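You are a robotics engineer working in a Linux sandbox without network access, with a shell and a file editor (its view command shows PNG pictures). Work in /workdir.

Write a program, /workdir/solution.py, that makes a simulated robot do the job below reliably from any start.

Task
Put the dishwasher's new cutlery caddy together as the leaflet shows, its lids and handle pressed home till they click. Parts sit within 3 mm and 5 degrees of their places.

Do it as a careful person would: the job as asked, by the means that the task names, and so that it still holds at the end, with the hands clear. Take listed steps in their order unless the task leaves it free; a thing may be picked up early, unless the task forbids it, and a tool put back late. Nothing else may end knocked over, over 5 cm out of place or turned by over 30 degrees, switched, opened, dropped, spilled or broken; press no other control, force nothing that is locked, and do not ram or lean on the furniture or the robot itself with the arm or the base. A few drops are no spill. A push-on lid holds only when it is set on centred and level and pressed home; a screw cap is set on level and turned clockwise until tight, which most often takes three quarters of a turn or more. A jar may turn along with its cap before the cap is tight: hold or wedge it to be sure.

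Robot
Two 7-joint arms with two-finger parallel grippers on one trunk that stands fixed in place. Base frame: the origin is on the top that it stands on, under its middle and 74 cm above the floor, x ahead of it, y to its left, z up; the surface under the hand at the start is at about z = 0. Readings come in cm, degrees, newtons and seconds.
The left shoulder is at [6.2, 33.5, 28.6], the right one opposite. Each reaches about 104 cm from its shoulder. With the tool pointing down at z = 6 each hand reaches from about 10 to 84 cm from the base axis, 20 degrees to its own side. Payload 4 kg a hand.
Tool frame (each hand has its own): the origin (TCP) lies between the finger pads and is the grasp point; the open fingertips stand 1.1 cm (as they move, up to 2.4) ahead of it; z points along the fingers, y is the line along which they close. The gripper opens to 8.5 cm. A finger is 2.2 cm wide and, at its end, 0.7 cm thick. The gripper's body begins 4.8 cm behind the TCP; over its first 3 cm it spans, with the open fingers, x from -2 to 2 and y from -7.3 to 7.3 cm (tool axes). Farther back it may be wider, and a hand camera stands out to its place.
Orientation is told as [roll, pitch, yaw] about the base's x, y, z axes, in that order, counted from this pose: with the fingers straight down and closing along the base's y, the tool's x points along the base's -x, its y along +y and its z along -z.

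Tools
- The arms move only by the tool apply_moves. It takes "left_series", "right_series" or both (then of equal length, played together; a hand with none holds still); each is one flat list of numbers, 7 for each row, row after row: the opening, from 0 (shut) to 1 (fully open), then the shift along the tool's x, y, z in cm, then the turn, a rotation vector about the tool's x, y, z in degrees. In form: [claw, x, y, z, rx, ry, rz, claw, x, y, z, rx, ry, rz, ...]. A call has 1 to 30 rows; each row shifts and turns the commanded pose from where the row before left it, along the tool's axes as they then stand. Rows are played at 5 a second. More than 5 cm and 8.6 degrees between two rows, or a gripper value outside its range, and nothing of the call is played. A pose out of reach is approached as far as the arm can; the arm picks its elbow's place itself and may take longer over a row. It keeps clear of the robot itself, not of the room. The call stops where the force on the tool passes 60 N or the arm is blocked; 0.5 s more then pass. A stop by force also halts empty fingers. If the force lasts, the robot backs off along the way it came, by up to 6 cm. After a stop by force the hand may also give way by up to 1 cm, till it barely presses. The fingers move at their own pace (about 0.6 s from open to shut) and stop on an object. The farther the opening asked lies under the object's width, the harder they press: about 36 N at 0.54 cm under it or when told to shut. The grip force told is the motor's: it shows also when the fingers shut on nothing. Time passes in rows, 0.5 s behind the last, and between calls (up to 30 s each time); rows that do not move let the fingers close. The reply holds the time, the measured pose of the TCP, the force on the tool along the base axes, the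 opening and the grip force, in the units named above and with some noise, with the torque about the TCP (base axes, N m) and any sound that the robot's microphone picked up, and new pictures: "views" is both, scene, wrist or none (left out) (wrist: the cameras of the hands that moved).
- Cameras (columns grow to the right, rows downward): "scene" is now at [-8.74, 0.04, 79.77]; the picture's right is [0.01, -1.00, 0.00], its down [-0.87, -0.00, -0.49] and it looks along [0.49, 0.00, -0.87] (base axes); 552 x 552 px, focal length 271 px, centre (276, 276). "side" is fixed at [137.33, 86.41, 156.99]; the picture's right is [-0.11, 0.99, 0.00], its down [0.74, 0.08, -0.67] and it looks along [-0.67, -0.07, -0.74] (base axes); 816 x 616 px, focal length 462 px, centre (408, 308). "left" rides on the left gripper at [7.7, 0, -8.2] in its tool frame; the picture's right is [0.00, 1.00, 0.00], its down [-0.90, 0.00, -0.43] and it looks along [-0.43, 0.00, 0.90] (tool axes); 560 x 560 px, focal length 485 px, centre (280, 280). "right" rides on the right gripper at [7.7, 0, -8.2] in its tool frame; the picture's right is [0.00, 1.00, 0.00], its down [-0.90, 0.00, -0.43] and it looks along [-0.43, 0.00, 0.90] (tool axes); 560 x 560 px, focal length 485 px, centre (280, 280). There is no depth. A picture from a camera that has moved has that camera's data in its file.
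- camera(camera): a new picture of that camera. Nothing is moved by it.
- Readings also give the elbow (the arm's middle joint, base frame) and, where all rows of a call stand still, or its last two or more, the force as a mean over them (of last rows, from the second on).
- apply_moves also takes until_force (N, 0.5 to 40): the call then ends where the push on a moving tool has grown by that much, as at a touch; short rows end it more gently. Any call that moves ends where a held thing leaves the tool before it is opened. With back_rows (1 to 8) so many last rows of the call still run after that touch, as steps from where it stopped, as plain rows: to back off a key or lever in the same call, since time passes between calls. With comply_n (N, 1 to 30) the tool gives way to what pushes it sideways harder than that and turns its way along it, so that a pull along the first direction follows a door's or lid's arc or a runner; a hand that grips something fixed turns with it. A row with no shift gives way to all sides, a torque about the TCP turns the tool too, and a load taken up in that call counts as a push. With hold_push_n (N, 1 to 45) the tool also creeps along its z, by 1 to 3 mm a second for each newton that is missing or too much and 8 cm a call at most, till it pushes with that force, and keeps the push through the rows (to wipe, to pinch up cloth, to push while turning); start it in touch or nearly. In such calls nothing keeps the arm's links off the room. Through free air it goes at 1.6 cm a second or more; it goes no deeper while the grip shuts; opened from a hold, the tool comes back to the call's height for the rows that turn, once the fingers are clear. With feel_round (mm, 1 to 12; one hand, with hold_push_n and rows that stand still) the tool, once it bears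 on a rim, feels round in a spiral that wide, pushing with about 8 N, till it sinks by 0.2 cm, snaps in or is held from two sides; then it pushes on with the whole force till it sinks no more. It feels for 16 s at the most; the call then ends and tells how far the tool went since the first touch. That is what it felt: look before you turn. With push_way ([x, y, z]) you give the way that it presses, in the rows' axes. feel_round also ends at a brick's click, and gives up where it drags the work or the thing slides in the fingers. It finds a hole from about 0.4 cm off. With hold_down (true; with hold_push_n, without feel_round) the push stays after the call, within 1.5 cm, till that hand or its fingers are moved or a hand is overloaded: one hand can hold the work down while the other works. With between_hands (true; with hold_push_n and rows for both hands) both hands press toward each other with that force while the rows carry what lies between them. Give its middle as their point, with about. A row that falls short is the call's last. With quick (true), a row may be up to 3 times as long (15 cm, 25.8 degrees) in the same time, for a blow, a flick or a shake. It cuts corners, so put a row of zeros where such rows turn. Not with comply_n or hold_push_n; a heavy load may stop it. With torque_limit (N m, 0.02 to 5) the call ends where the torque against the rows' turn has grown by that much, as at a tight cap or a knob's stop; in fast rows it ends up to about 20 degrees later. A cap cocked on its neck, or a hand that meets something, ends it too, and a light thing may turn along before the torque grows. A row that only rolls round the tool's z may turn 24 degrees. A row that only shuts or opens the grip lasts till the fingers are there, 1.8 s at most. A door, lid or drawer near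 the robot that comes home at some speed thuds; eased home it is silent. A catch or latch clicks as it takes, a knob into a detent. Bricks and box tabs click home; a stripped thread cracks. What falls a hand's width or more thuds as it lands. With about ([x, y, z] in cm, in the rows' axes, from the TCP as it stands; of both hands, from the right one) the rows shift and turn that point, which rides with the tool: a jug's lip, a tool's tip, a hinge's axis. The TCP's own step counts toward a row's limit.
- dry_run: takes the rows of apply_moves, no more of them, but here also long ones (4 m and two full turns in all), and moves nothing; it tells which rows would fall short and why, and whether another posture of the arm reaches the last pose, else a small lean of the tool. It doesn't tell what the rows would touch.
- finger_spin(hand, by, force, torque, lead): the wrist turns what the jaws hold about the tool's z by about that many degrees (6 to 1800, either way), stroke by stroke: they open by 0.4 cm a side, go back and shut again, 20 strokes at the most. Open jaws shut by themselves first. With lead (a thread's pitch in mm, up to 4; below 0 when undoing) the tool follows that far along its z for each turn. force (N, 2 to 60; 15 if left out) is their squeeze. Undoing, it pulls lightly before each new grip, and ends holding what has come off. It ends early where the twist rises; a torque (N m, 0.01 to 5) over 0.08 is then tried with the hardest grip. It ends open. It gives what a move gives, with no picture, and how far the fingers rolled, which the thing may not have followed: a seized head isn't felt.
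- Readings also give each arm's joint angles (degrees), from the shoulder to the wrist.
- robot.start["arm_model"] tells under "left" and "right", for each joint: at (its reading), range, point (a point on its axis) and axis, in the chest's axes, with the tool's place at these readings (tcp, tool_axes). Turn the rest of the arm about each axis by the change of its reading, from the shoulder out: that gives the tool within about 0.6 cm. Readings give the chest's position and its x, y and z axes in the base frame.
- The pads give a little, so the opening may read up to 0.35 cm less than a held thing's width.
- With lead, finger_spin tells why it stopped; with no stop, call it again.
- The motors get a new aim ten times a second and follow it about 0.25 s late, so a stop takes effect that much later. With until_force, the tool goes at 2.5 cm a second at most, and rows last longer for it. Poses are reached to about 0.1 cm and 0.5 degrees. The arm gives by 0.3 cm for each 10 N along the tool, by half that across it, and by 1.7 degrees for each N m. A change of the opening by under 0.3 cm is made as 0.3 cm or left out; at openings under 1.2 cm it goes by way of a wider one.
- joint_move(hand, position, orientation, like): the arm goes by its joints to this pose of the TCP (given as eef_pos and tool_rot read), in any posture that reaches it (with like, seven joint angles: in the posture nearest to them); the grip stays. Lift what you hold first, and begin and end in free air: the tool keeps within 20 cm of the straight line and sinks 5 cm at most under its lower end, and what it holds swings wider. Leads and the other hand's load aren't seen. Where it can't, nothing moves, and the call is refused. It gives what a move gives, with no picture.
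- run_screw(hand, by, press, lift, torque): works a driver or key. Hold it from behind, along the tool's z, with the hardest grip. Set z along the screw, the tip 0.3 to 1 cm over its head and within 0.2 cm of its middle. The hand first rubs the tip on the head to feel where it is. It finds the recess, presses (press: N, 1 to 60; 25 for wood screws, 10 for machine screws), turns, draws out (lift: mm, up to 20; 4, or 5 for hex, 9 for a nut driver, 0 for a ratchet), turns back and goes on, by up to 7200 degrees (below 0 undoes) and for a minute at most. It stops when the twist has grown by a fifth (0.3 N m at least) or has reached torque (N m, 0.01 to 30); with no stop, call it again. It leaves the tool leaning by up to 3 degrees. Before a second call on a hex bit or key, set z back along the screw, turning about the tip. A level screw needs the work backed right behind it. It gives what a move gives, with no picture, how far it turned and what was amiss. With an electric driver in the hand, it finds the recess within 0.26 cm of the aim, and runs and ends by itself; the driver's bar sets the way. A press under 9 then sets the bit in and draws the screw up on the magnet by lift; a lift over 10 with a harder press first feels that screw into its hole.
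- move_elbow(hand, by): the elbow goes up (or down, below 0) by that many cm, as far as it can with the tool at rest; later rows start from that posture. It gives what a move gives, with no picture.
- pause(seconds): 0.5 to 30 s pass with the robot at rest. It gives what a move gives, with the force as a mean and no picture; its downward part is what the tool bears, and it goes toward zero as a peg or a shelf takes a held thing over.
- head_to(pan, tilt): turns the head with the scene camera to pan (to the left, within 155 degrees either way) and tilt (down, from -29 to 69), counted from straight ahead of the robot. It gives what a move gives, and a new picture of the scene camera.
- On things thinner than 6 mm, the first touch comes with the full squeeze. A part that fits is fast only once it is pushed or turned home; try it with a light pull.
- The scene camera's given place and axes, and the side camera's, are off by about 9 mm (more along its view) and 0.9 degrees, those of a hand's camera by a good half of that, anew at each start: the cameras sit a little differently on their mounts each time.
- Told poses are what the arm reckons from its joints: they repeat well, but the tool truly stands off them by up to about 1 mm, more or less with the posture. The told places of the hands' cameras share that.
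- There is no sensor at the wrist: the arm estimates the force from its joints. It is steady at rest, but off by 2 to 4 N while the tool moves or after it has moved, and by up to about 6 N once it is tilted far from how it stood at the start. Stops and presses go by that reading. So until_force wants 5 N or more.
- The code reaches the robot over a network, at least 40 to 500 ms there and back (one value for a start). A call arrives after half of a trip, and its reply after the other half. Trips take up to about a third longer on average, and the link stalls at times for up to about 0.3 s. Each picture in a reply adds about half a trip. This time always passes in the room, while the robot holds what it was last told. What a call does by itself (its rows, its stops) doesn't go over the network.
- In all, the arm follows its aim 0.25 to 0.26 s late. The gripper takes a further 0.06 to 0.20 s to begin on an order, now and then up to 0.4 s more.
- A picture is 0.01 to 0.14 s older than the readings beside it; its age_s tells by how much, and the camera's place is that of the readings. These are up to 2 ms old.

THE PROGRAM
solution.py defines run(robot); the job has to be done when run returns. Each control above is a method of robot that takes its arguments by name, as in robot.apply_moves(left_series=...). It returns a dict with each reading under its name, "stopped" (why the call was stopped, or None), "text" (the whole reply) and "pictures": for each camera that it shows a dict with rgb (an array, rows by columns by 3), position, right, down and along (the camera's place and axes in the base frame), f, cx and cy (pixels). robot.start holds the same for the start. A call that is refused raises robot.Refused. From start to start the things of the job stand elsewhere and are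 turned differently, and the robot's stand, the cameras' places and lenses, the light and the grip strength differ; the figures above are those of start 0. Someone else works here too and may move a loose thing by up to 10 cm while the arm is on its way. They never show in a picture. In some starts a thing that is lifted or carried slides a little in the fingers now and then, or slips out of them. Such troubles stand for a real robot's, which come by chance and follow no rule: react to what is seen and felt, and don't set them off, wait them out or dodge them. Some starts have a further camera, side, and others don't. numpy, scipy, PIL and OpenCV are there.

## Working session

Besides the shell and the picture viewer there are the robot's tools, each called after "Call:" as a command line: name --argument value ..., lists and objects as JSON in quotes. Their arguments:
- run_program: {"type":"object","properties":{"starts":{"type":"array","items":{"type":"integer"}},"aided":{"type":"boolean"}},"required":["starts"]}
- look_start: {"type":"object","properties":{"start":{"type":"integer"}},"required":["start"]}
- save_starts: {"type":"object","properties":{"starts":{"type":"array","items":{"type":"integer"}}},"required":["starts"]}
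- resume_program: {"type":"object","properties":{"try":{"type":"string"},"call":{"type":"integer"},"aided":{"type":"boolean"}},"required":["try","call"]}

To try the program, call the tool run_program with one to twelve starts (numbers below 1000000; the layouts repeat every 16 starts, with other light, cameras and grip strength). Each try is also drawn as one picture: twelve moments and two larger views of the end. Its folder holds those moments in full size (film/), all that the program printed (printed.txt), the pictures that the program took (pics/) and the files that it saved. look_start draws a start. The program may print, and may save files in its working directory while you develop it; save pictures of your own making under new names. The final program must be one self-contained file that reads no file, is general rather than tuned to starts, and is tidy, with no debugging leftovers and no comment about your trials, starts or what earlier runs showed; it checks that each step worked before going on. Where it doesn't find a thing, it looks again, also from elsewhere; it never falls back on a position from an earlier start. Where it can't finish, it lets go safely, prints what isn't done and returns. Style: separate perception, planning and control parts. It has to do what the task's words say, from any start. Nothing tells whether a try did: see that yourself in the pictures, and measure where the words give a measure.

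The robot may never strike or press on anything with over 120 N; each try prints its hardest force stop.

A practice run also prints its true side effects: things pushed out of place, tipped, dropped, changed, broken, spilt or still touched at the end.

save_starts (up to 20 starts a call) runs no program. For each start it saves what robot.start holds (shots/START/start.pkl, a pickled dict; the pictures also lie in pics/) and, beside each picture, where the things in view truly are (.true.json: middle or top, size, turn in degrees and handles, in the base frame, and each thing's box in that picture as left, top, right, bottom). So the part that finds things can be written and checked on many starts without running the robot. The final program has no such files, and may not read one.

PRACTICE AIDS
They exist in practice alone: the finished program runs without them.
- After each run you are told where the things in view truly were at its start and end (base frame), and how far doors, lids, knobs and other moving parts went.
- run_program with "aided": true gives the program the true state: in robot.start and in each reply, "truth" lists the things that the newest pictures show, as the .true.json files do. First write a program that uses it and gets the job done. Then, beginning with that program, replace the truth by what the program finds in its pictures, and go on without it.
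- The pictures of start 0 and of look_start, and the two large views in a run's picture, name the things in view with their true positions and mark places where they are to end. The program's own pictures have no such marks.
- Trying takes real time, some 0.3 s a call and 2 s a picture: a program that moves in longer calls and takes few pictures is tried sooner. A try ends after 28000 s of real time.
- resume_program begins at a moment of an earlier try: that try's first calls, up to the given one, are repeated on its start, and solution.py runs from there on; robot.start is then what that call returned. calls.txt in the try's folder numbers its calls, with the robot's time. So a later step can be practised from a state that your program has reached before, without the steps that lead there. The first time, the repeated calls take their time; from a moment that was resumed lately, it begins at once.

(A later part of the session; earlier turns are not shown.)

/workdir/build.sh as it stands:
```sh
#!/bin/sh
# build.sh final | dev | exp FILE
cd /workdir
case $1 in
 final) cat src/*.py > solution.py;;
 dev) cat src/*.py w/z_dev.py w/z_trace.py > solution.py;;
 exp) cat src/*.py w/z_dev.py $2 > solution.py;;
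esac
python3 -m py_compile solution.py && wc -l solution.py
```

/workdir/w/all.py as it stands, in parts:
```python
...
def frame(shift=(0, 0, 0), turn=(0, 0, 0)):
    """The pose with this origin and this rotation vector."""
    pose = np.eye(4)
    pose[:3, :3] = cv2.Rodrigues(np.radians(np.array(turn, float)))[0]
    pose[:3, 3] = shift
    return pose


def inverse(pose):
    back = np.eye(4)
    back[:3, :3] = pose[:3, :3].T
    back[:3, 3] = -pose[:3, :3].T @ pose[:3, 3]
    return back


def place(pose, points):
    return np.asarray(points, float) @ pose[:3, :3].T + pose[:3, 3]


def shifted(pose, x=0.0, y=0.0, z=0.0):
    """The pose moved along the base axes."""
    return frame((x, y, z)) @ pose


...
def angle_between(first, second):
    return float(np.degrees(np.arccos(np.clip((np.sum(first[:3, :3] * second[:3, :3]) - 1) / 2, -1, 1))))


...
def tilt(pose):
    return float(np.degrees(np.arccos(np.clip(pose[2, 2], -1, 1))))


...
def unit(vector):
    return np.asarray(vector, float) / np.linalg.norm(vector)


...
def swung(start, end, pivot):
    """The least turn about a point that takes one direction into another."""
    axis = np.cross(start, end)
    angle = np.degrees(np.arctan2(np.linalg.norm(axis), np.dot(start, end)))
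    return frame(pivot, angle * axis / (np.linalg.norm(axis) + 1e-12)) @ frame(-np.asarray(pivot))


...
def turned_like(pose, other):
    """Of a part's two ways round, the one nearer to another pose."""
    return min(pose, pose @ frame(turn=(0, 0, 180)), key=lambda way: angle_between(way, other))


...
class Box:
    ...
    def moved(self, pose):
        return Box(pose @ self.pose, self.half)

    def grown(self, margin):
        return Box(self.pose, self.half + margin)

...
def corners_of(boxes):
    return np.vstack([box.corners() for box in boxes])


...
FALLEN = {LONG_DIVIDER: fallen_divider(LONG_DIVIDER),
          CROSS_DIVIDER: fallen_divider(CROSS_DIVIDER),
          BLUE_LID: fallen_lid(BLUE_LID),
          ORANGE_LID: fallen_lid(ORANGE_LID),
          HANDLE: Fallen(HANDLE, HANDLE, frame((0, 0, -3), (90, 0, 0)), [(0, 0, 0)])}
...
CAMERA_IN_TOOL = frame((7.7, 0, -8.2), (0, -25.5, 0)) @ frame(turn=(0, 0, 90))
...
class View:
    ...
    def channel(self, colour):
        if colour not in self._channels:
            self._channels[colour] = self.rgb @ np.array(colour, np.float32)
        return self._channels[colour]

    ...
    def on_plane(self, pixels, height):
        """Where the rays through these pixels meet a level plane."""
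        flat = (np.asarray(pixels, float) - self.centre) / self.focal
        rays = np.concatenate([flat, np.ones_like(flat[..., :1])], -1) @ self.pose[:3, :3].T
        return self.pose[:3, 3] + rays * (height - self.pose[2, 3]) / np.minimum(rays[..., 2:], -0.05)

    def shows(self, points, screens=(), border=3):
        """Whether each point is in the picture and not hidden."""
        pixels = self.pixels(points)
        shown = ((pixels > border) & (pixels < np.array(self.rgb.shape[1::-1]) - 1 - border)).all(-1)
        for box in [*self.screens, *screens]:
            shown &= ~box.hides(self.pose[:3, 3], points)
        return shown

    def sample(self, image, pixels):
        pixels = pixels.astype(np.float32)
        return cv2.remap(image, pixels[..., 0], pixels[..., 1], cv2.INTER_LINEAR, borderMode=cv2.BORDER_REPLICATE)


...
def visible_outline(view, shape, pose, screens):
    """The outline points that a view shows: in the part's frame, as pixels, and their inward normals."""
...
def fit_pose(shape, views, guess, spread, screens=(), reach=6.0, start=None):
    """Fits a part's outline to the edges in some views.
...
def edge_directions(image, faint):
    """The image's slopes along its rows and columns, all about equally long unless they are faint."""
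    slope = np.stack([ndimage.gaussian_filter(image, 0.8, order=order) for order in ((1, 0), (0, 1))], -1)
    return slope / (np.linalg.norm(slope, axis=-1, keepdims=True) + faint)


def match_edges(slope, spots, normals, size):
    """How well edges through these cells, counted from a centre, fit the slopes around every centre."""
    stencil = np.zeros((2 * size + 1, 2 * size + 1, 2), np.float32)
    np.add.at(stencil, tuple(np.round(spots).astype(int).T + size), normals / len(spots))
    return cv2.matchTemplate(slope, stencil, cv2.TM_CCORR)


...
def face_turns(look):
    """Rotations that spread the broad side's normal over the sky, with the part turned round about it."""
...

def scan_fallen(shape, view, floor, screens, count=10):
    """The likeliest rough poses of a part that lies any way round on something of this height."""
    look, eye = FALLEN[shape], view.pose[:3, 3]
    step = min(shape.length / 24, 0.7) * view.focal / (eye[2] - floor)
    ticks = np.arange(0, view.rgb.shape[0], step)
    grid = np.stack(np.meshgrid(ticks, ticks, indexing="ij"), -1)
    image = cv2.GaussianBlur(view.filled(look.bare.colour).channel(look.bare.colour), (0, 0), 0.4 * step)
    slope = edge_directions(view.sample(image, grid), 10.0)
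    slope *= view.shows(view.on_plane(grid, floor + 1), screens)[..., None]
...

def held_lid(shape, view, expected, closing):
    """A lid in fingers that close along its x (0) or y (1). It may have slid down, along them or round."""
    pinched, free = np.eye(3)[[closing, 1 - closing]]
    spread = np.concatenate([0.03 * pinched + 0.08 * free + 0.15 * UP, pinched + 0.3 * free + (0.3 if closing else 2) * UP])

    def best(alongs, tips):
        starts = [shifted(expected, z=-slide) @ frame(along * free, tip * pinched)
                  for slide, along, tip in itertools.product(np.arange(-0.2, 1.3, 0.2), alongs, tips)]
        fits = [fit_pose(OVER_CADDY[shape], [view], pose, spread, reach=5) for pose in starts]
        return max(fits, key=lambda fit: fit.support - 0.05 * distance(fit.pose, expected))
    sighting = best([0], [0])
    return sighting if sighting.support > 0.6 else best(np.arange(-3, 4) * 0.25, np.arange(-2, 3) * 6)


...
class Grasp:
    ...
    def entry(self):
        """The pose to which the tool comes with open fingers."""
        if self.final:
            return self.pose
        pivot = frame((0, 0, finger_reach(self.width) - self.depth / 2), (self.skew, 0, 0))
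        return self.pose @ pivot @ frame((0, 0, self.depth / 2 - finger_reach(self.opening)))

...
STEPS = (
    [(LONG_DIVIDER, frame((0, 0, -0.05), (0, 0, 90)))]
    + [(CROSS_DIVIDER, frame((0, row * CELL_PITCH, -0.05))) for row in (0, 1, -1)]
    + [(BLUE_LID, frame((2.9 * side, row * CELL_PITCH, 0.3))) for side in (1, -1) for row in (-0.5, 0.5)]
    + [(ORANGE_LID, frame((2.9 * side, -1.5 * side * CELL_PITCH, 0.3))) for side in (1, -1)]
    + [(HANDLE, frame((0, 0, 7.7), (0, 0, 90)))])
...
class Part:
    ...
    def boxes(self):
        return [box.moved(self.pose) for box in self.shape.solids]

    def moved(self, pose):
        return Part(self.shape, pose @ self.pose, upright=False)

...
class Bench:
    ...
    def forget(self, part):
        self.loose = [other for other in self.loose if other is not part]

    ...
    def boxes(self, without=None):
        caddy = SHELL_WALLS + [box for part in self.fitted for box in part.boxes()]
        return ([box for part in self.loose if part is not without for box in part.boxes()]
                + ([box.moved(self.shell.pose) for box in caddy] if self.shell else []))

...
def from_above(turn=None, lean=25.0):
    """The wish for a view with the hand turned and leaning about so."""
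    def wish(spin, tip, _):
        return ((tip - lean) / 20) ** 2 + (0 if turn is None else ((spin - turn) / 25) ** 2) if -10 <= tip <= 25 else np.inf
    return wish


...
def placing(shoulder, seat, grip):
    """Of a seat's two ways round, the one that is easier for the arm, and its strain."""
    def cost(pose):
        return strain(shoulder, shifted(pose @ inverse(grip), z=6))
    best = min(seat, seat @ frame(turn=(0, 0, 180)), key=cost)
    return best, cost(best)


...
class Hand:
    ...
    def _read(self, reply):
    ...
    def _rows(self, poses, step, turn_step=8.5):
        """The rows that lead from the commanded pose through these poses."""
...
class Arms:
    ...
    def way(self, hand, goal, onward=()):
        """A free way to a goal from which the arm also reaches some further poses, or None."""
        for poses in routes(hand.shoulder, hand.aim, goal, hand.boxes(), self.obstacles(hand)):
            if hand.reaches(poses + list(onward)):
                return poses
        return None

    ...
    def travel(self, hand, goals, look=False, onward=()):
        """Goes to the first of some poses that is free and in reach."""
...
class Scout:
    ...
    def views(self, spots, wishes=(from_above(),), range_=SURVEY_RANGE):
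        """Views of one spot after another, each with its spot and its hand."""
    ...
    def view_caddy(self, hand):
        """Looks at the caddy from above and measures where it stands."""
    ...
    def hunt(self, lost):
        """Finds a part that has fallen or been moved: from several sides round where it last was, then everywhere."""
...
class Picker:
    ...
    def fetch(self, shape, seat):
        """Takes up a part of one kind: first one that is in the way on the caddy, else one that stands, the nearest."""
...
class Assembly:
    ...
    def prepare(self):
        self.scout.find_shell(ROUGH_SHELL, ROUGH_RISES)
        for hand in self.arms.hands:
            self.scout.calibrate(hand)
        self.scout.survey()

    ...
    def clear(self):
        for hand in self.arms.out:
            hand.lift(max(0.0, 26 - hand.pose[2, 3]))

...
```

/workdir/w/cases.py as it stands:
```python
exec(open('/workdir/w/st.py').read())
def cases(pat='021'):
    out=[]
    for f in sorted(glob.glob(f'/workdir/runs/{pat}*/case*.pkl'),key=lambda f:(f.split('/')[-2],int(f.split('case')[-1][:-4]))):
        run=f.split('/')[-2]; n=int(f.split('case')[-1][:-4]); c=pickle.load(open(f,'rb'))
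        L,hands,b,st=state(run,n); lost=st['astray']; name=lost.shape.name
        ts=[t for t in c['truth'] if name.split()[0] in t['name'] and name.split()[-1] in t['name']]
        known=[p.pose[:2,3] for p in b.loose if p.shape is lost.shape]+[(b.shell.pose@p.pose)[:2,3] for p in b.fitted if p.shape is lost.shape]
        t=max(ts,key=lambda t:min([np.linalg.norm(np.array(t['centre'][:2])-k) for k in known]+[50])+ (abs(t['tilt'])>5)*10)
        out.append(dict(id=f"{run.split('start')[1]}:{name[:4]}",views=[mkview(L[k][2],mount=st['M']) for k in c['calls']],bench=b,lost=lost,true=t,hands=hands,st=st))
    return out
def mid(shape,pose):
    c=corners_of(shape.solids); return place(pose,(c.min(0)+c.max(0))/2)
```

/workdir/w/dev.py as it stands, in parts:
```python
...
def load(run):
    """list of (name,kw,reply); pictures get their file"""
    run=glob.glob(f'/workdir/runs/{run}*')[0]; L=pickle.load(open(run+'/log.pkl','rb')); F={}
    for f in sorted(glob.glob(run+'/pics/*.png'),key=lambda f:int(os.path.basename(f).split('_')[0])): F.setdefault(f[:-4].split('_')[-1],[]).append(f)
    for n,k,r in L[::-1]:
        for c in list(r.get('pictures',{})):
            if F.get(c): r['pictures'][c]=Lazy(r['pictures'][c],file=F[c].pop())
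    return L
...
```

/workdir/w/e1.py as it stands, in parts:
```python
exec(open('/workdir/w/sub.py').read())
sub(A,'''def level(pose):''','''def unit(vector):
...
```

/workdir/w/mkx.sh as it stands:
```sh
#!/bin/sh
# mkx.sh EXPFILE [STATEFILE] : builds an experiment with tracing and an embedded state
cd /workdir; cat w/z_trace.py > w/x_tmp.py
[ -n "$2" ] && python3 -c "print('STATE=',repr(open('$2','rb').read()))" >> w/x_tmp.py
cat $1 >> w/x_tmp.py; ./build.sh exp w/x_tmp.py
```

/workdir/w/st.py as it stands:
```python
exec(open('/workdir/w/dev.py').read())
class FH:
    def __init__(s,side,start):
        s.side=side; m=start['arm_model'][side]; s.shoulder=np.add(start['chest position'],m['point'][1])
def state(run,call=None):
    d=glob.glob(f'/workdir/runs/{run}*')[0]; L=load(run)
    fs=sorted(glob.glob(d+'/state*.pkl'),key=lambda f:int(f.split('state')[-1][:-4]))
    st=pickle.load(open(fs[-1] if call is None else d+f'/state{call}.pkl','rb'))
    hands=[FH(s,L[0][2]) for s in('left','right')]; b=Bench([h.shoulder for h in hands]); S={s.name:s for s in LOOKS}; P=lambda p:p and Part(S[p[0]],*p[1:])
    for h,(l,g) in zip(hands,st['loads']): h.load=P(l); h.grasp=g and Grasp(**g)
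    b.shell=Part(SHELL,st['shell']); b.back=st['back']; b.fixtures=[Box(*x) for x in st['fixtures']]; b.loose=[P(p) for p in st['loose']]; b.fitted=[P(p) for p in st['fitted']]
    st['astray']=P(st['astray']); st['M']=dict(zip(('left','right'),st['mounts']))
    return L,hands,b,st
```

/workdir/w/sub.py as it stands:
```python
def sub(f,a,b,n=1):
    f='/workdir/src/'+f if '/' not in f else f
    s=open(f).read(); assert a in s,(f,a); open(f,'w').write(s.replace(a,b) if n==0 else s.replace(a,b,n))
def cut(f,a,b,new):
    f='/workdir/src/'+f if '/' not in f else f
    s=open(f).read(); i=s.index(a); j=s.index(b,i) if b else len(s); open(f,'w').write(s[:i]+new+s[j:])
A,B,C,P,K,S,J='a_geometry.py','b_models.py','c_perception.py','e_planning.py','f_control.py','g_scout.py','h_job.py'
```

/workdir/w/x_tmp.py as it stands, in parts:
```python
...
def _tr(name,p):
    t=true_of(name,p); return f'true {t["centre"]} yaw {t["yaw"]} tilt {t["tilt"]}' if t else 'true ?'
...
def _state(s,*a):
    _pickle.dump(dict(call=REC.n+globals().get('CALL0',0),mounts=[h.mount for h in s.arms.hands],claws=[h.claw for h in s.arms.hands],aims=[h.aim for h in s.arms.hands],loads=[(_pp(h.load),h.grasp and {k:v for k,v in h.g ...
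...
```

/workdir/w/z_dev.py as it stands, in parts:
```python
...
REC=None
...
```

View /workdir/w/a.png

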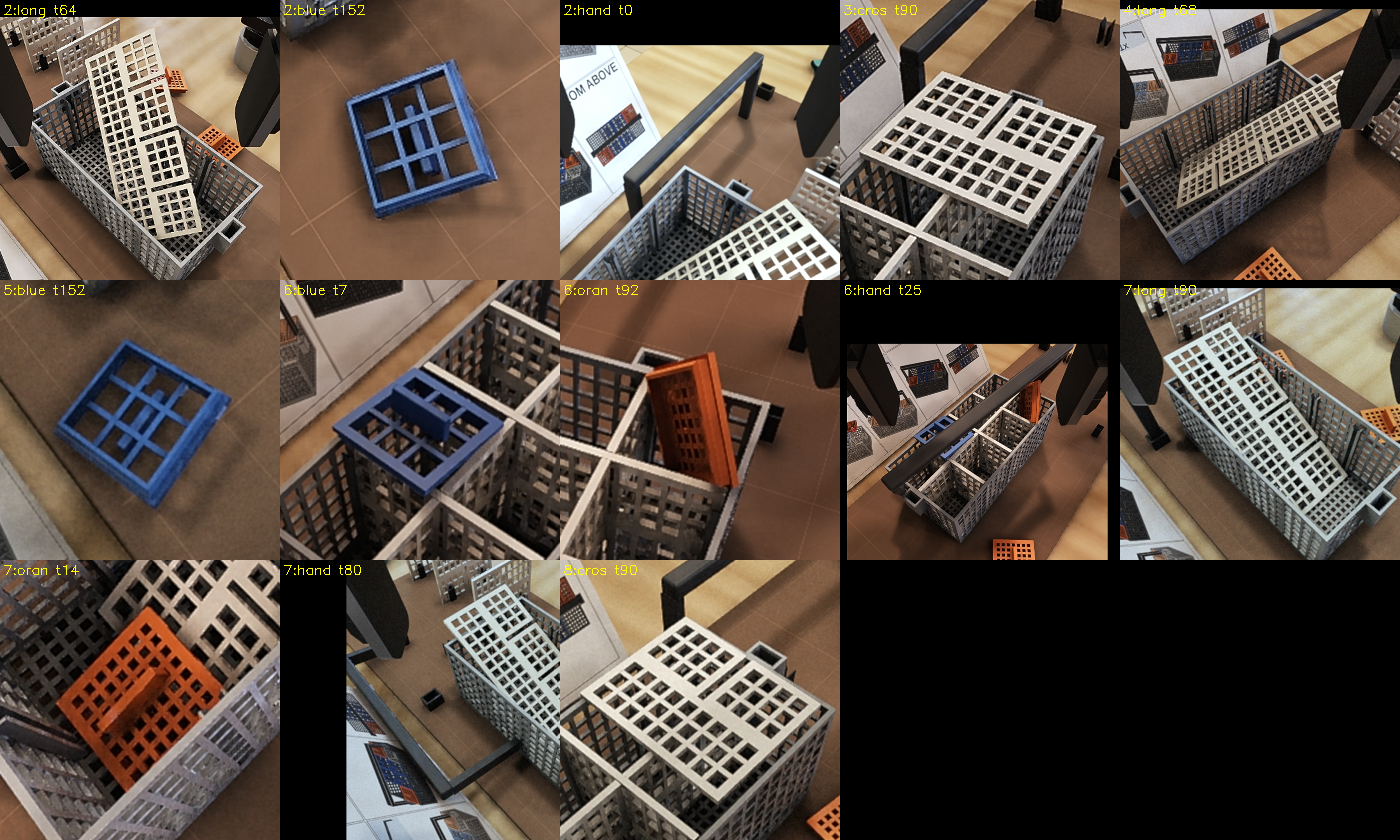

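```bash
cd /workdir; python3 - <<'E'
exec(open('w/sub.py').read())
cut(C,"def scan_fallen(","def held_lid(",'''def without_known_edges(slope, view, step, boxes):
    """Slopes on a grid over a picture, less those that the edges of known boxes account for."""
    for box in boxes:
        ends = view.pixels(box.corners()) / step
        for first, second in ((i, i | bit) for i in range(8) for bit in (1, 2, 4) if not i & bit):
            line = cv2.line(np.zeros(slope.shape[:2], np.uint8), *np.clip(ends[[first, second], ::-1], -9999, 9999).round().astype(int), 1, 2) > 0
            normal = unit((ends[second] - ends[first]) @ [[0, 1], [-1, 0]] + 1e-9)
            slope[line] -= np.outer(slope[line] @ normal, normal)
    return slope


def scan_fallen(shape, view, floor, known, count=10):
    """The likeliest rough poses of a part that lies any way round with its lowest point at about this height."""
    look, eye = FALLEN[shape], view.pose[:3, 3]
    step = min(shape.length / 24, 0.7) * view.focal / np.linalg.norm(view.on_plane(view.centre, floor) - eye)
    ticks = np.arange(0, view.rgb.shape[0], step)
    grid = np.stack(np.meshgrid(ticks, ticks, indexing="ij"), -1)
    image = cv2.GaussianBlur(view.filled(look.bare.colour).channel(look.bare.colour), (0, 0), 0.4 * step)
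    slope = without_known_edges(edge_directions(view.sample(image, grid), 10.0), view, step, known)
    slope *= view.shows(view.on_plane(grid, floor))[..., None]
    corners = place(inverse(look.face), corners_of(shape.solids))
    empty, found = copy.copy(view), []
    empty.screens = []
    for turn in face_turns(look):
        middle = view.on_plane(view.centre, floor - place(turn, corners)[:, 2].min())
        facing = turn[:3, 2] @ unit(eye - middle)
        if facing > 0.35 and abs(turn[2, 0]) * shape.length < 16 and eye[2] > middle[2] + 8:
            pose = frame(middle) @ turn @ inverse(look.face)
            _, pixels, normals = visible_outline(empty, look.bare, pose, ())
            spots = (pixels - view.centre) / step
            size = int(np.abs(spots).max()) + 1
            score = match_edges(np.pad(slope, ((size // 2,) * 2,) * 2 + ((0, 0),)), spots, normals, size)
            peak = np.unravel_index(score.argmax(), score.shape)
            there = view.on_plane((np.array(peak) + size - size // 2) * step, middle[2])
            pose = frame(there) @ swung(middle - eye, there - eye, (0, 0, 0)) @ frame(-middle) @ pose
            found.append((score[peak] * facing ** 0.25, there, pose))
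    chosen = []
    for _, there, pose in sorted(found, key=lambda entry: -entry[0]):
        near = [other for spot, other in chosen if np.linalg.norm(spot - there) < shape.length / 3]
        if len(near) < count / 2 and all(angle_between(turned_like(other, pose), pose) > 15 for other in near):
            chosen.append((there, pose))
        if len(chosen) == count:
            break
    return [pose for _, pose in chosen]


def settle(shape, views, rough, screens):
    """The best fit of a part in any pose: first of its silhouette, then of each way round with its holes."""
    look = FALLEN[shape]
    filled = [view.filled(look.bare.colour) for view in views]
    pose = rough
    for some in (filled[:1], filled):
        pose = fit_pose(look.bare, some, pose, (3, 3, 3, 15, 15, 15), screens, reach=12).pose
    ways = [pose @ look.face @ frame(turn=turn) @ inverse(look.face) for turn in look.lookalikes]
    fits = [fit_pose(look.full, views, way, (1, 1, 1, 6, 6, 6), screens, reach=5) for way in ways]
    enough = 0.2 * len(look.full.outline.rows) * len(views)
    return max((replace(fit, support=fit.support * min(1, fit.points / enough)) for fit in fits), key=lambda fit: fit.support)


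def locate(shape, views, guess, floors, screens):
    """A part in any pose: near a guess or else lying anywhere in the first view on one of some heights."""
    best = settle(shape, views, guess, screens)
    for floor in floors:
        if best.support < 0.8:
            fits = [settle(shape, views, rough, screens) for rough in scan_fallen(shape, views[0], floor, screens)]
            best = max([best, *fits], key=lambda fit: fit.support)
    return replace(best, pose=turned_like(best.pose, guess))


''')
E
cat > w/t8.py <<'E'
exec(open('/workdir/w/cases.py').read())
cv2.setNumThreads(1)
from multiprocessing import Pool
CS=[c for c in cases() if (c['true']['tilt']>5 or c['id'] in('2:hand','5:cros')) and c['id']!='7:oran' and (len(sys.argv)<3 or any(a in c['id'] for a in sys.argv[2:]))]
VS=eval(sys.argv[1])
def job(i):
    c=CS[i]; s=c['lost'].shape; scr=[b.grown(.1) for b in c['bench'].boxes()]; o=f"{c['id']:7s}t{c['true']['tilt']:<4}"; t0=time.time(); res=[]
    for k in VS:
        r=locate(s,[c['views'][k]],c['lost'].pose,[0.8,5.5,10.3],scr); res.append(r.pose)
        o+=f" | {r.support:.2f}/{r.points:<4} e{np.linalg.norm(mid(s,r.pose)-c['true']['centre']):4.1f} t{tilt(r.pose):3.0f}"
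    return o+' %ds'%(time.time()-t0),c['id'],res
R={}
with Pool(2) as p:
    for o,i,res in p.imap(job,range(len(CS))): print(o,flush=True); R[i]=res
pickle.dump(R,open('/workdir/w/t8.pkl','wb'))
E
export OMP_NUM_THREADS=1 OPENBLAS_NUM_THREADS=1; python3 -c "
exec(open('w/dev.py').read()); print([(s.name,len(FALLEN[s].full.outline.rows)) for s in FALLEN])"; time python3 w/t8.py '(1,2)'
```

```text
[('long divider', 1652), ('cross divider', 868), ('blue lid', 468), ('orange lid', 620), ('handle', 2544)]
2:long t64   | 0.78/658  e 0.1 t 64 | 0.80/610  e 0.2 t 64 30s
2:blue t152  | 0.84/107  e 0.8 t 28 | 0.92/113  e 0.4 t 28 9s
2:hand t0    | 0.23/163  e 7.1 t138 | 0.24/187  e 3.5 t 28 50s
3:cros t90   | 0.97/328  e 0.1 t 91 | 0.92/325  e 0.1 t 90 31s
4:long t68   | 0.73/647  e 0.1 t 68 | 0.31/480  e 2.5 t 97 34s
5:cros t0    | 0.36/330  e 5.4 t  5 | 0.34/176  e 9.4 t 97 34s
5:blue t152  | 0.94/113  e 0.2 t 27 | 0.84/104  e 0.6 t 29 10s
6:blue t7    | 0.93/161  e 0.1 t  5 | 0.48/124  e18.9 t 33 14s
6:oran t92   | 0.25/195  e 6.5 t  2 | 0.33/135  e17.4 t 14 33s
6:hand t25   | 0.28/179  e29.4 t109 | 0.16/191  e14.5 t 57 55s
7:long t90   | 0.35/544  e12.8 t  2 | 0.33/654  e 6.2 t 83 30s
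7:hand t80   | 0.22/148  e 1.3 t 97 | 0.15/158  e21.7 t 95 50s
8:cros t90   | 0.35/253  e15.0 t127 | 0.39/180  e 3.5 t 59 30s
real	3m39.966s
user	6m33.769s
sys	0m0.557s
```

```bash
cd /workdir
cat > w/x_c.py <<'E'
_rng=np.random.default_rng()
def sweep(a,hand):
    out=[REC.n]; start=hand.aim
    for dx,dy in ((0,4),(4,0),(-1,-2.6),(-2.6,-1)):
        try: a.arms.travel(hand,[shifted(start,*(start@CAMERA_IN_TOOL)[:3,:2]@(dx,dy))],look=True); out.append(REC.n)
        except Unreachable: pass
    return out
def drop(a,shape,seat,late,tag):
    b=a.bench
    for _ in range(2):
        try: h=a.picker.fetch(shape,b.shell.pose@seat); break
        except Astray as e: b.forget(e.part); a.clear(); a.scout.hunt(e.part)
    target,_=placing(h.shoulder,b.shell.pose@seat,h.load.pose); over=shifted(target,z=shape.height-seat[2,3]+3)@h.grasp.pose
    rows=h._rows(a.arms.way(h,over),4.9)[:28]
    k=len(rows)-int(_rng.integers(2,5)) if late else int(_rng.integers(3,max(4,len(rows)-3)))
    ser=[]; load=h.load; h.load=None
    for i,row in enumerate(rows[:k+2]):
        ser+=[(h.grasp.width+.9)/8.5 if i>=k-1 else 0,*map(float,row)]; h.aim=h.aim@frame(row[:3],row[3:])
    h._read(h.robot.apply_moves(**{h.side+'_series':ser})); a.astray=load.moved(h.pose)
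    a.clear(); a.scout.view_caddy(h); sets=[]
    for _,hand,v in a.scout.views([a.astray.pose[:2,3]],(from_above(), from_above(90, -5)),44): sets.append(sweep(a,hand))
    _state(a); print('DROP',shape.name,tag,k,len(rows),sets,_tr(shape.name,a.astray.pose[:3,3]))
    _pickle.dump(dict(calls=sum(sets,[]),sets=sets,truth=[t for t in REC.truth]),open(f'case{REC.n}.pkl','wb'))
def experiment(robot):
    a=Assembly(robot); a.prepare(); b=a.bench
    import os; n=int(_rng.integers(0,3)); kind='ABC'[n]
    if kind=='A':
        drop(a,*STEPS[0],_rng.random()<.6,'A'); drop(a,*STEPS[10],False,'A'); drop(a,*STEPS[5],False,'A'); drop(a,*STEPS[9],False,'A')
    if kind=='B':
        n=int(_rng.integers(1,3))
        for s in STEPS[:n]: a.step(*s)
        drop(a,*STEPS[n],True,'B'); drop(a,*STEPS[5],False,'B'); drop(a,*STEPS[10],False,'B')
    if kind=='C':
        for s in STEPS[:3]: a.step(*s)
        drop(a,*STEPS[3],False,'C'); drop(a,*STEPS[int(_rng.integers(4,8))],True,'C'); drop(a,*STEPS[int(_rng.integers(8,10))],True,'C'); drop(a,*STEPS[10],True,'C')
E
w/mkx.sh w/x_c.py
```

```text
2032 solution.py
```

Call:
run_program --starts '[10,11,12,13,14,15,16]' --aided true

```text
start 10: the program ran to its end; ended at 386 s after 186 calls; force stops 0; side effects: none; picture: runs/022_start10/film.png
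truly, at the start (base frame, cm): long divider middle [37.8, -38.0, 5.3], turned -90.0 degrees; cross divider middle [26.5, -38.8, 5.3], turned -90.0 degrees; cross divider middle [26.5, -29.3, 5.3], turned -90.0 degrees; cross divider middle [26.5, -47.8, 5.3], turned -90.0 degrees; blue grid lid middle [32.2, 30.4, 2.0], turned 160.0 degrees; blue grid lid middle [23.1, 31.8, 1.8], turned -69.0 degrees; blue grid lid middle [41.0, 24.5, 2.0], turned -90.0 degrees; blue grid lid middle [36.2, 14.8, 2.0], turned 8.0 degrees; orange grid lid middle [24.6, -3.9, 2.0], turned 115.0 degrees; orange grid lid middle [16.4, -14.9, 1.6], turned -177.0 degrees; caddy handle middle [45.0, -36.0, 5.9], turned -90.0 degrees; caddy leaflet middle [60.3, -9.7, 13.3], turned -90.0 degrees; cutlery caddy shell middle [36.0, -10.0, 5.6], turned -90.0 degrees; brown parts board middle [33.5, -10.0, 1.5], turned -90.0 degrees
truly, at the end (base frame, cm): long divider middle [35.4, -10.0, 4.5], turned 90.0 degrees; cross divider middle [26.5, -38.8, 5.3], turned -90.0 degrees; cross divider middle [26.5, -29.3, 5.3], turned -90.0 degrees; cross divider middle [26.5, -47.8, 5.3], turned -90.0 degrees; blue grid lid middle [32.2, 30.4, 2.0], turned 160.0 degrees; blue grid lid middle [23.1, 31.8, 1.8], turned -69.0 degrees; blue grid lid middle [41.0, 24.5, 2.0], turned -90.0 degrees; blue grid lid middle [36.6, 14.1, 2.0], turned 11.0 degrees; orange grid lid middle [36.3, -1.7, 3.6], turned 3.0 degrees; orange grid lid middle [16.3, -14.9, 1.6], turned -177.0 degrees; caddy handle middle [52.0, -15.6, 4.7], turned -90.0 degrees; cutlery caddy shell middle [36.0, -10.0, 5.6], turned -90.0 degrees; brown parts board middle [33.5, -10.0, 1.5], turned -90.0 degrees
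calls 186 real 466 cpu 38

start 11: the program ran to its end; ended at 502 s after 259 calls; force stops 0; side effects: none; picture: runs/022_start11/film.png
truly, at the start (base frame, cm): long divider middle [37.8, -38.0, 5.3], turned -90.0 degrees; cross divider middle [26.5, -38.8, 5.3], turned -90.0 degrees; cross divider middle [26.5, -29.3, 5.3], turned -90.0 degrees; cross divider middle [26.5, -47.8, 5.3], turned -90.0 degrees; blue grid lid middle [31.3, 28.2, 2.0], turned -16.0 degrees; blue grid lid middle [17.5, 30.4, 1.7], turned 17.0 degrees; blue grid lid middle [42.5, 29.9, 2.0], turned -157.0 degrees; blue grid lid middle [35.5, 9.6, 2.0], turned -117.0 degrees; orange grid lid middle [22.5, 0.8, 2.0], turned -122.0 degrees; orange grid lid middle [25.2, -22.5, 2.0], turned 70.0 degrees; caddy handle middle [45.0, -36.0, 5.9], turned -90.0 degrees; cutlery caddy shell middle [36.0, -10.0, 5.6], turned -90.0 degrees; caddy leaflet middle [59.5, -10.0, 13.3], turned -90.0 degrees; brown parts board middle [33.5, -10.0, 1.5], turned -90.0 degrees
truly, at the end (base frame, cm): long divider middle [36.0, -10.0, 5.7], turned 90.0 degrees; cross divider middle [36.0, -4.0, 5.7], turned -90.0 degrees; cross divider middle [35.9, -9.9, 5.7], turned -90.0 degrees; cross divider middle [34.1, -28.9, 3.3], turned 94.0 degrees; blue grid lid middle [31.3, 28.2, 2.0], turned -16.0 degrees; blue grid lid middle [17.5, 30.5, 1.7], turned 17.0 degrees; blue grid lid middle [42.5, 29.9, 2.0], turned -157.0 degrees; blue grid lid middle [34.9, -3.0, 11.4], turned -88.0 degrees; orange grid lid middle [19.5, -0.1, 1.9], turned -131.0 degrees; orange grid lid middle [25.2, -22.5, 2.0], turned 70.0 degrees; caddy handle middle [37.1, -11.8, 6.6], turned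 73.0 degrees; cutlery caddy shell middle [36.0, -10.0, 5.6], turned -90.0 degrees; brown parts board middle [33.5, -10.0, 1.5], turned -90.0 degrees; caddy leaflet middle [59.5, -10.0, 13.3], turned -90.0 degrees
calls 259 real 618 cpu 44

start 12: the program ran to its end; ended at 304 s after 175 calls; force stops 0; side effects: none; picture: runs/022_start12/film.png
truly, at the start (base frame, cm): long divider middle [37.8, -28.0, 5.3], turned -90.0 degrees; cross divider middle [26.5, -28.8, 5.3], turned -90.0 degrees; cross divider middle [26.5, -19.3, 5.3], turned -90.0 degrees; cross divider middle [26.5, -37.8, 5.3], turned -90.0 degrees; blue grid lid middle [38.2, 41.9, 1.8], turned -110.0 degrees; blue grid lid middle [19.1, 37.7, 2.0], turned -80.0 degrees; blue grid lid middle [40.7, 31.7, 2.0], turned -11.0 degrees; blue grid lid middle [34.1, 18.9, 2.0], turned -84.0 degrees; orange grid lid middle [20.8, 4.0, 2.0], turned 43.0 degrees; orange grid lid middle [14.5, -18.1, 1.2], turned 97.0 degrees; caddy handle middle [45.0, -26.0, 5.9], turned -90.0 degrees; cutlery caddy shell middle [36.0, 0.0, 5.6], turned -90.0 degrees; caddy leaflet middle [59.5, 0.0, 13.3], turned -90.0 degrees; brown parts board middle [33.5, 0.0, 1.5], turned -90.0 degrees
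truly, at the end (base frame, cm): long divider middle [39.7, -19.7, 10.7], turned -90.0 degrees; cross divider middle [26.5, -28.8, 5.3], turned -90.0 degrees; cross divider middle [26.5, -19.3, 5.3], turned -90.0 degrees; cross divider middle [26.5, -37.8, 5.3], turned -90.0 degrees; blue grid lid middle [38.2, 41.9, 1.8], turned -110.0 degrees; blue grid lid middle [19.1, 37.7, 2.0], turned -80.0 degrees; blue grid lid middle [40.7, 31.7, 2.0], turned -11.0 degrees; blue grid lid middle [35.8, 15.8, 2.0], turned -85.0 degrees; orange grid lid middle [26.2, 5.4, 2.0], turned 62.0 degrees; orange grid lid middle [14.5, -18.1, 1.2], turned 97.0 degrees; caddy handle middle [43.5, -15.2, 5.9], turned -89.0 degrees; teal t-shirt middle [31.1, -56.7, 3.2], its own corners (two of the hem, then the upper outer ends) [[31.5, -64.6, 0.1], [30.7, -57.4, 0.1], [40.9, -51.8, 0.1], [23.4, -62.2, 0.1]], the middle of its top edge [33.3, -48.3, 0.5], 21% lying open; cutlery caddy shell middle [36.0, 0.0, 5.6], turned -90.0 degrees; caddy leaflet middle [59.5, 0.0, 13.3], turned -90.0 degrees; brown parts board middle [33.5, 0.0, 1.5], turned -90.0 degrees
calls 175 real 377 cpu 41

start 13: the program ran to its end; ended at 279 s after 140 calls; force stops 0; side effects: none; picture: runs/022_start13/film.png
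truly, at the start (base frame, cm): long divider middle [37.8, -38.0, 5.3], turned -90.0 degrees; cross divider middle [26.5, -38.8, 5.3], turned -90.0 degrees; cross divider middle [26.5, -29.3, 5.3], turned -90.0 degrees; cross divider middle [26.5, -47.8, 5.3], turned -90.0 degrees; blue grid lid middle [30.6, 31.5, 1.9], turned 167.0 degrees; blue grid lid middle [18.2, 30.0, 1.6], turned -107.0 degrees; blue grid lid middle [39.3, 26.4, 2.0], turned -166.0 degrees; blue grid lid middle [34.1, 14.3, 2.0], turned -106.0 degrees; orange grid lid middle [24.8, -6.1, 2.0], turned 87.0 degrees; orange grid lid middle [12.9, -22.0, 1.2], turned -22.0 degrees; caddy handle middle [45.0, -36.0, 5.9], turned -90.0 degrees; caddy leaflet middle [59.5, -10.0, 13.3], turned -90.0 degrees; cutlery caddy shell middle [36.0, -10.0, 5.6], turned -90.0 degrees; brown parts board middle [33.5, -10.0, 1.5], turned -90.0 degrees
truly, at the end (base frame, cm): long divider middle [36.0, -10.0, 5.7], turned 90.0 degrees; cross divider middle [26.5, -38.8, 5.3], turned -90.0 degrees; cross divider middle [34.5, -15.6, 10.5], turned 0.0 degrees; cross divider middle [26.5, -47.8, 5.3], turned -90.0 degrees; blue grid lid middle [30.6, 31.5, 1.9], turned 167.0 degrees; blue grid lid middle [18.2, 30.0, 1.6], turned -107.0 degrees; blue grid lid middle [39.3, 26.4, 2.0], turned -166.0 degrees; blue grid lid middle [34.8, 12.9, 2.0], turned -103.0 degrees; orange grid lid middle [24.8, -6.1, 2.0], turned 87.0 degrees; orange grid lid middle [12.9, -22.0, 1.2], turned -22.0 degrees; caddy handle middle [45.0, -36.0, 5.9], turned -90.0 degrees; caddy leaflet middle [59.5, -10.0, 13.3], turned -90.0 degrees; cutlery caddy shell middle [36.0, -10.0, 5.6], turned -90.0 degrees; teal t-shirt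 middle [31.1, -66.7, 3.2], its own corners (two of the hem, then the upper outer ends) [[31.5, -74.6, 0.1], [30.7, -67.4, 0.1], [40.9, -61.8, 0.1], [23.4, -72.2, 0.1]], the middle of its top edge [33.3, -58.3, 0.5], 21% lying open; brown parts board middle [33.5, -10.0, 1.5], turned -90.0 degrees
EXC UnboundLocalError("cannot access local variable 'h' where it is not associated with a value")
calls 140 real 362 cpu 41

start 14: the program ran to its end; ended at 429 s after 247 calls; force stops 0; side effects: none; picture: runs/022_start14/film.png
truly, at the start (base frame, cm): long divider middle [37.8, -23.0, 5.3], turned -90.0 degrees; cross divider middle [26.5, -23.8, 5.3], turned -90.0 degrees; cross divider middle [26.5, -14.3, 5.3], turned -90.0 degrees; cross divider middle [26.5, -32.8, 5.3], turned -90.0 degrees; blue grid lid middle [32.0, 36.5, 2.0], turned 130.0 degrees; blue grid lid middle [20.5, 44.0, 2.0], turned 41.0 degrees; blue grid lid middle [41.0, 39.5, 2.0], turned -90.0 degrees; blue grid lid middle [34.9, 25.3, 2.0], turned -117.0 degrees; orange grid lid middle [23.2, 10.5, 2.0], turned 149.0 degrees; orange grid lid middle [22.5, -7.8, 2.0], turned -20.0 degrees; caddy handle middle [45.0, -21.0, 5.9], turned -90.0 degrees; cutlery caddy shell middle [36.0, 5.0, 5.6], turned -90.0 degrees; caddy leaflet middle [60.5, -0.9, 13.3], turned -90.0 degrees; brown parts board middle [33.5, 5.0, 1.5], turned -90.0 degrees
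truly, at the end (base frame, cm): long divider middle [36.0, 5.0, 5.7], turned -90.0 degrees; cross divider middle [36.1, 10.9, 5.7], turned -90.0 degrees; cross divider middle [36.1, 5.0, 5.7], turned -90.0 degrees; cross divider middle [34.5, -15.4, 3.0], turned -87.0 degrees; blue grid lid middle [32.0, 36.5, 2.0], turned 130.0 degrees; blue grid lid middle [20.5, 44.0, 2.0], turned 41.0 degrees; blue grid lid middle [41.0, 39.5, 2.0], turned -90.0 degrees; blue grid lid middle [33.0, 20.9, 2.0], turned 127.0 degrees; orange grid lid middle [23.2, 10.5, 2.0], turned 149.0 degrees; orange grid lid middle [32.2, -4.3, 11.4], turned -61.0 degrees; caddy handle middle [38.0, 2.7, 6.6], turned -90.0 degrees; teal t-shirt middle [31.1, -51.7, 3.2], its own corners (two of the hem, then the upper outer ends) [[31.5, -59.6, 0.1], [30.7, -52.4, 0.1], [40.9, -46.8, 0.1], [23.4, -57.2, 0.1]], the middle of its top edge [33.3, -43.3, 0.5], 21% lying open; cutlery caddy shell middle [36.0, 5.0, 5.6], turned -90.0 degrees; caddy leaflet middle [60.5, -0.9, 13.3], turned -90.0 degrees; brown parts board middle [33.5, 5.0, 1.5], turned -90.0 degrees
calls 247 real 555 cpu 41

start 15: the program ran to its end; ended at 300 s after 164 calls; force stops 0; side effects: none; picture: runs/022_start15/film.png
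truly, at the start (base frame, cm): long divider middle [37.8, -28.0, 5.3], turned -90.0 degrees; cross divider middle [26.5, -28.8, 5.3], turned -90.0 degrees; cross divider middle [26.5, -19.3, 5.3], turned -90.0 degrees; cross divider middle [26.5, -37.8, 5.3], turned -90.0 degrees; blue grid lid middle [29.8, 36.7, 2.0], turned -81.0 degrees; blue grid lid middle [16.8, 41.8, 1.6], turned 121.0 degrees; blue grid lid middle [40.5, 35.6, 2.0], turned -135.0 degrees; blue grid lid middle [35.6, 22.9, 2.0], turned 39.0 degrees; orange grid lid middle [24.2, 4.4, 2.0], turned 2.0 degrees; orange grid lid middle [14.1, -14.2, 1.2], turned -72.0 degrees; caddy handle middle [45.0, -26.0, 5.9], turned -90.0 degrees; caddy leaflet middle [59.9, -1.3, 13.3], turned -91.0 degrees; cutlery caddy shell middle [36.0, 0.0, 5.6], turned -90.0 degrees; brown parts board middle [33.5, 0.0, 1.5], turned -90.0 degrees
truly, at the end (base frame, cm): long divider middle [36.1, 0.0, 5.7], turned -90.0 degrees; cross divider middle [26.5, -28.8, 5.3], turned -90.0 degrees; cross divider middle [15.0, -16.2, 2.0], turned 112.0 degrees; cross divider middle [26.5, -37.8, 5.3], turned -90.0 degrees; blue grid lid middle [29.8, 36.7, 2.0], turned -81.0 degrees; blue grid lid middle [16.8, 41.8, 1.6], turned 121.0 degrees; blue grid lid middle [40.5, 35.6, 2.0], turned -135.0 degrees; blue grid lid middle [38.9, 17.0, 1.9], turned -76.0 degrees; orange grid lid middle [24.2, 4.4, 2.0], turned 2.0 degrees; orange grid lid middle [13.4, -14.7, 1.2], turned -68.0 degrees; caddy handle middle [43.4, -12.8, 5.9], turned -91.0 degrees; cutlery caddy shell middle [36.0, 0.0, 5.6], turned -90.0 degrees; brown parts board middle [33.5, 0.0, 1.5], turned -90.0 degrees; caddy leaflet middle [59.9,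 -1.3, 13.3], turned -91.0 degrees
calls 164 real 400 cpu 35

start 16: the program ran to its end; ended at 349 s after 175 calls; force stops 0; side effects: none; picture: runs/022_start16/film.png
truly, at the start (base frame, cm): long divider middle [37.8, -28.0, 5.3], turned -90.0 degrees; cross divider middle [26.5, -28.8, 5.3], turned -90.0 degrees; cross divider middle [26.5, -19.3, 5.3], turned -90.0 degrees; cross divider middle [26.5, -37.8, 5.3], turned -90.0 degrees; blue grid lid middle [31.2, 39.0, 2.0], turned -116.0 degrees; blue grid lid middle [22.2, 38.3, 2.0], turned 87.0 degrees; blue grid lid middle [41.0, 34.5, 2.0], turned -90.0 degrees; blue grid lid middle [35.3, 25.0, 2.0], turned 65.0 degrees; orange grid lid middle [20.4, 9.7, 2.0], turned -73.0 degrees; orange grid lid middle [22.3, -10.5, 2.0], turned 41.0 degrees; caddy handle middle [45.0, -26.0, 5.9], turned -90.0 degrees; cutlery caddy shell middle [36.0, 0.0, 5.6], turned -90.0 degrees; caddy leaflet middle [59.5, 0.0, 13.3], turned -90.0 degrees; brown parts board middle [33.5, 0.0, 1.5], turned -90.0 degrees
truly, at the end (base frame, cm): long divider middle [36.1, -0.1, 4.7], turned -87.0 degrees; cross divider middle [26.5, -28.8, 5.3], turned -90.0 degrees; cross divider middle [26.5, -19.3, 5.3], turned -90.0 degrees; cross divider middle [26.5, -37.8, 5.3], turned -90.0 degrees; blue grid lid middle [31.2, 39.0, 2.0], turned -116.0 degrees; blue grid lid middle [22.2, 38.3, 2.0], turned 87.0 degrees; blue grid lid middle [41.0, 34.5, 2.0], turned -90.0 degrees; blue grid lid middle [45.1, 23.8, 2.0], turned 70.0 degrees; orange grid lid middle [22.0, 9.2, 2.0], turned -76.0 degrees; orange grid lid middle [22.3, -10.5, 2.0], turned 41.0 degrees; caddy handle middle [47.0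, -18.6, 3.1], turned -90.0 degrees; teal t-shirt middle [31.1, -56.7, 3.2], its own corners (two of the hem, then the upper outer ends) [[31.5, -64.6, 0.1], [30.7, -57.4, 0.1], [40.9, -51.8, 0.1], [23.4, -62.2, 0.1]], the middle of its top edge [33.3, -48.3, 0.5], 21% lying open; cutlery caddy shell middle [35.9, -0.1, 5.6], turned -90.0 degrees; caddy leaflet middle [59.6, 0.0, 13.3], turned -90.0 degrees; brown parts board middle [33.5, 0.0, 1.5], turned -90.0 degrees
calls 175 real 418 cpu 37
```

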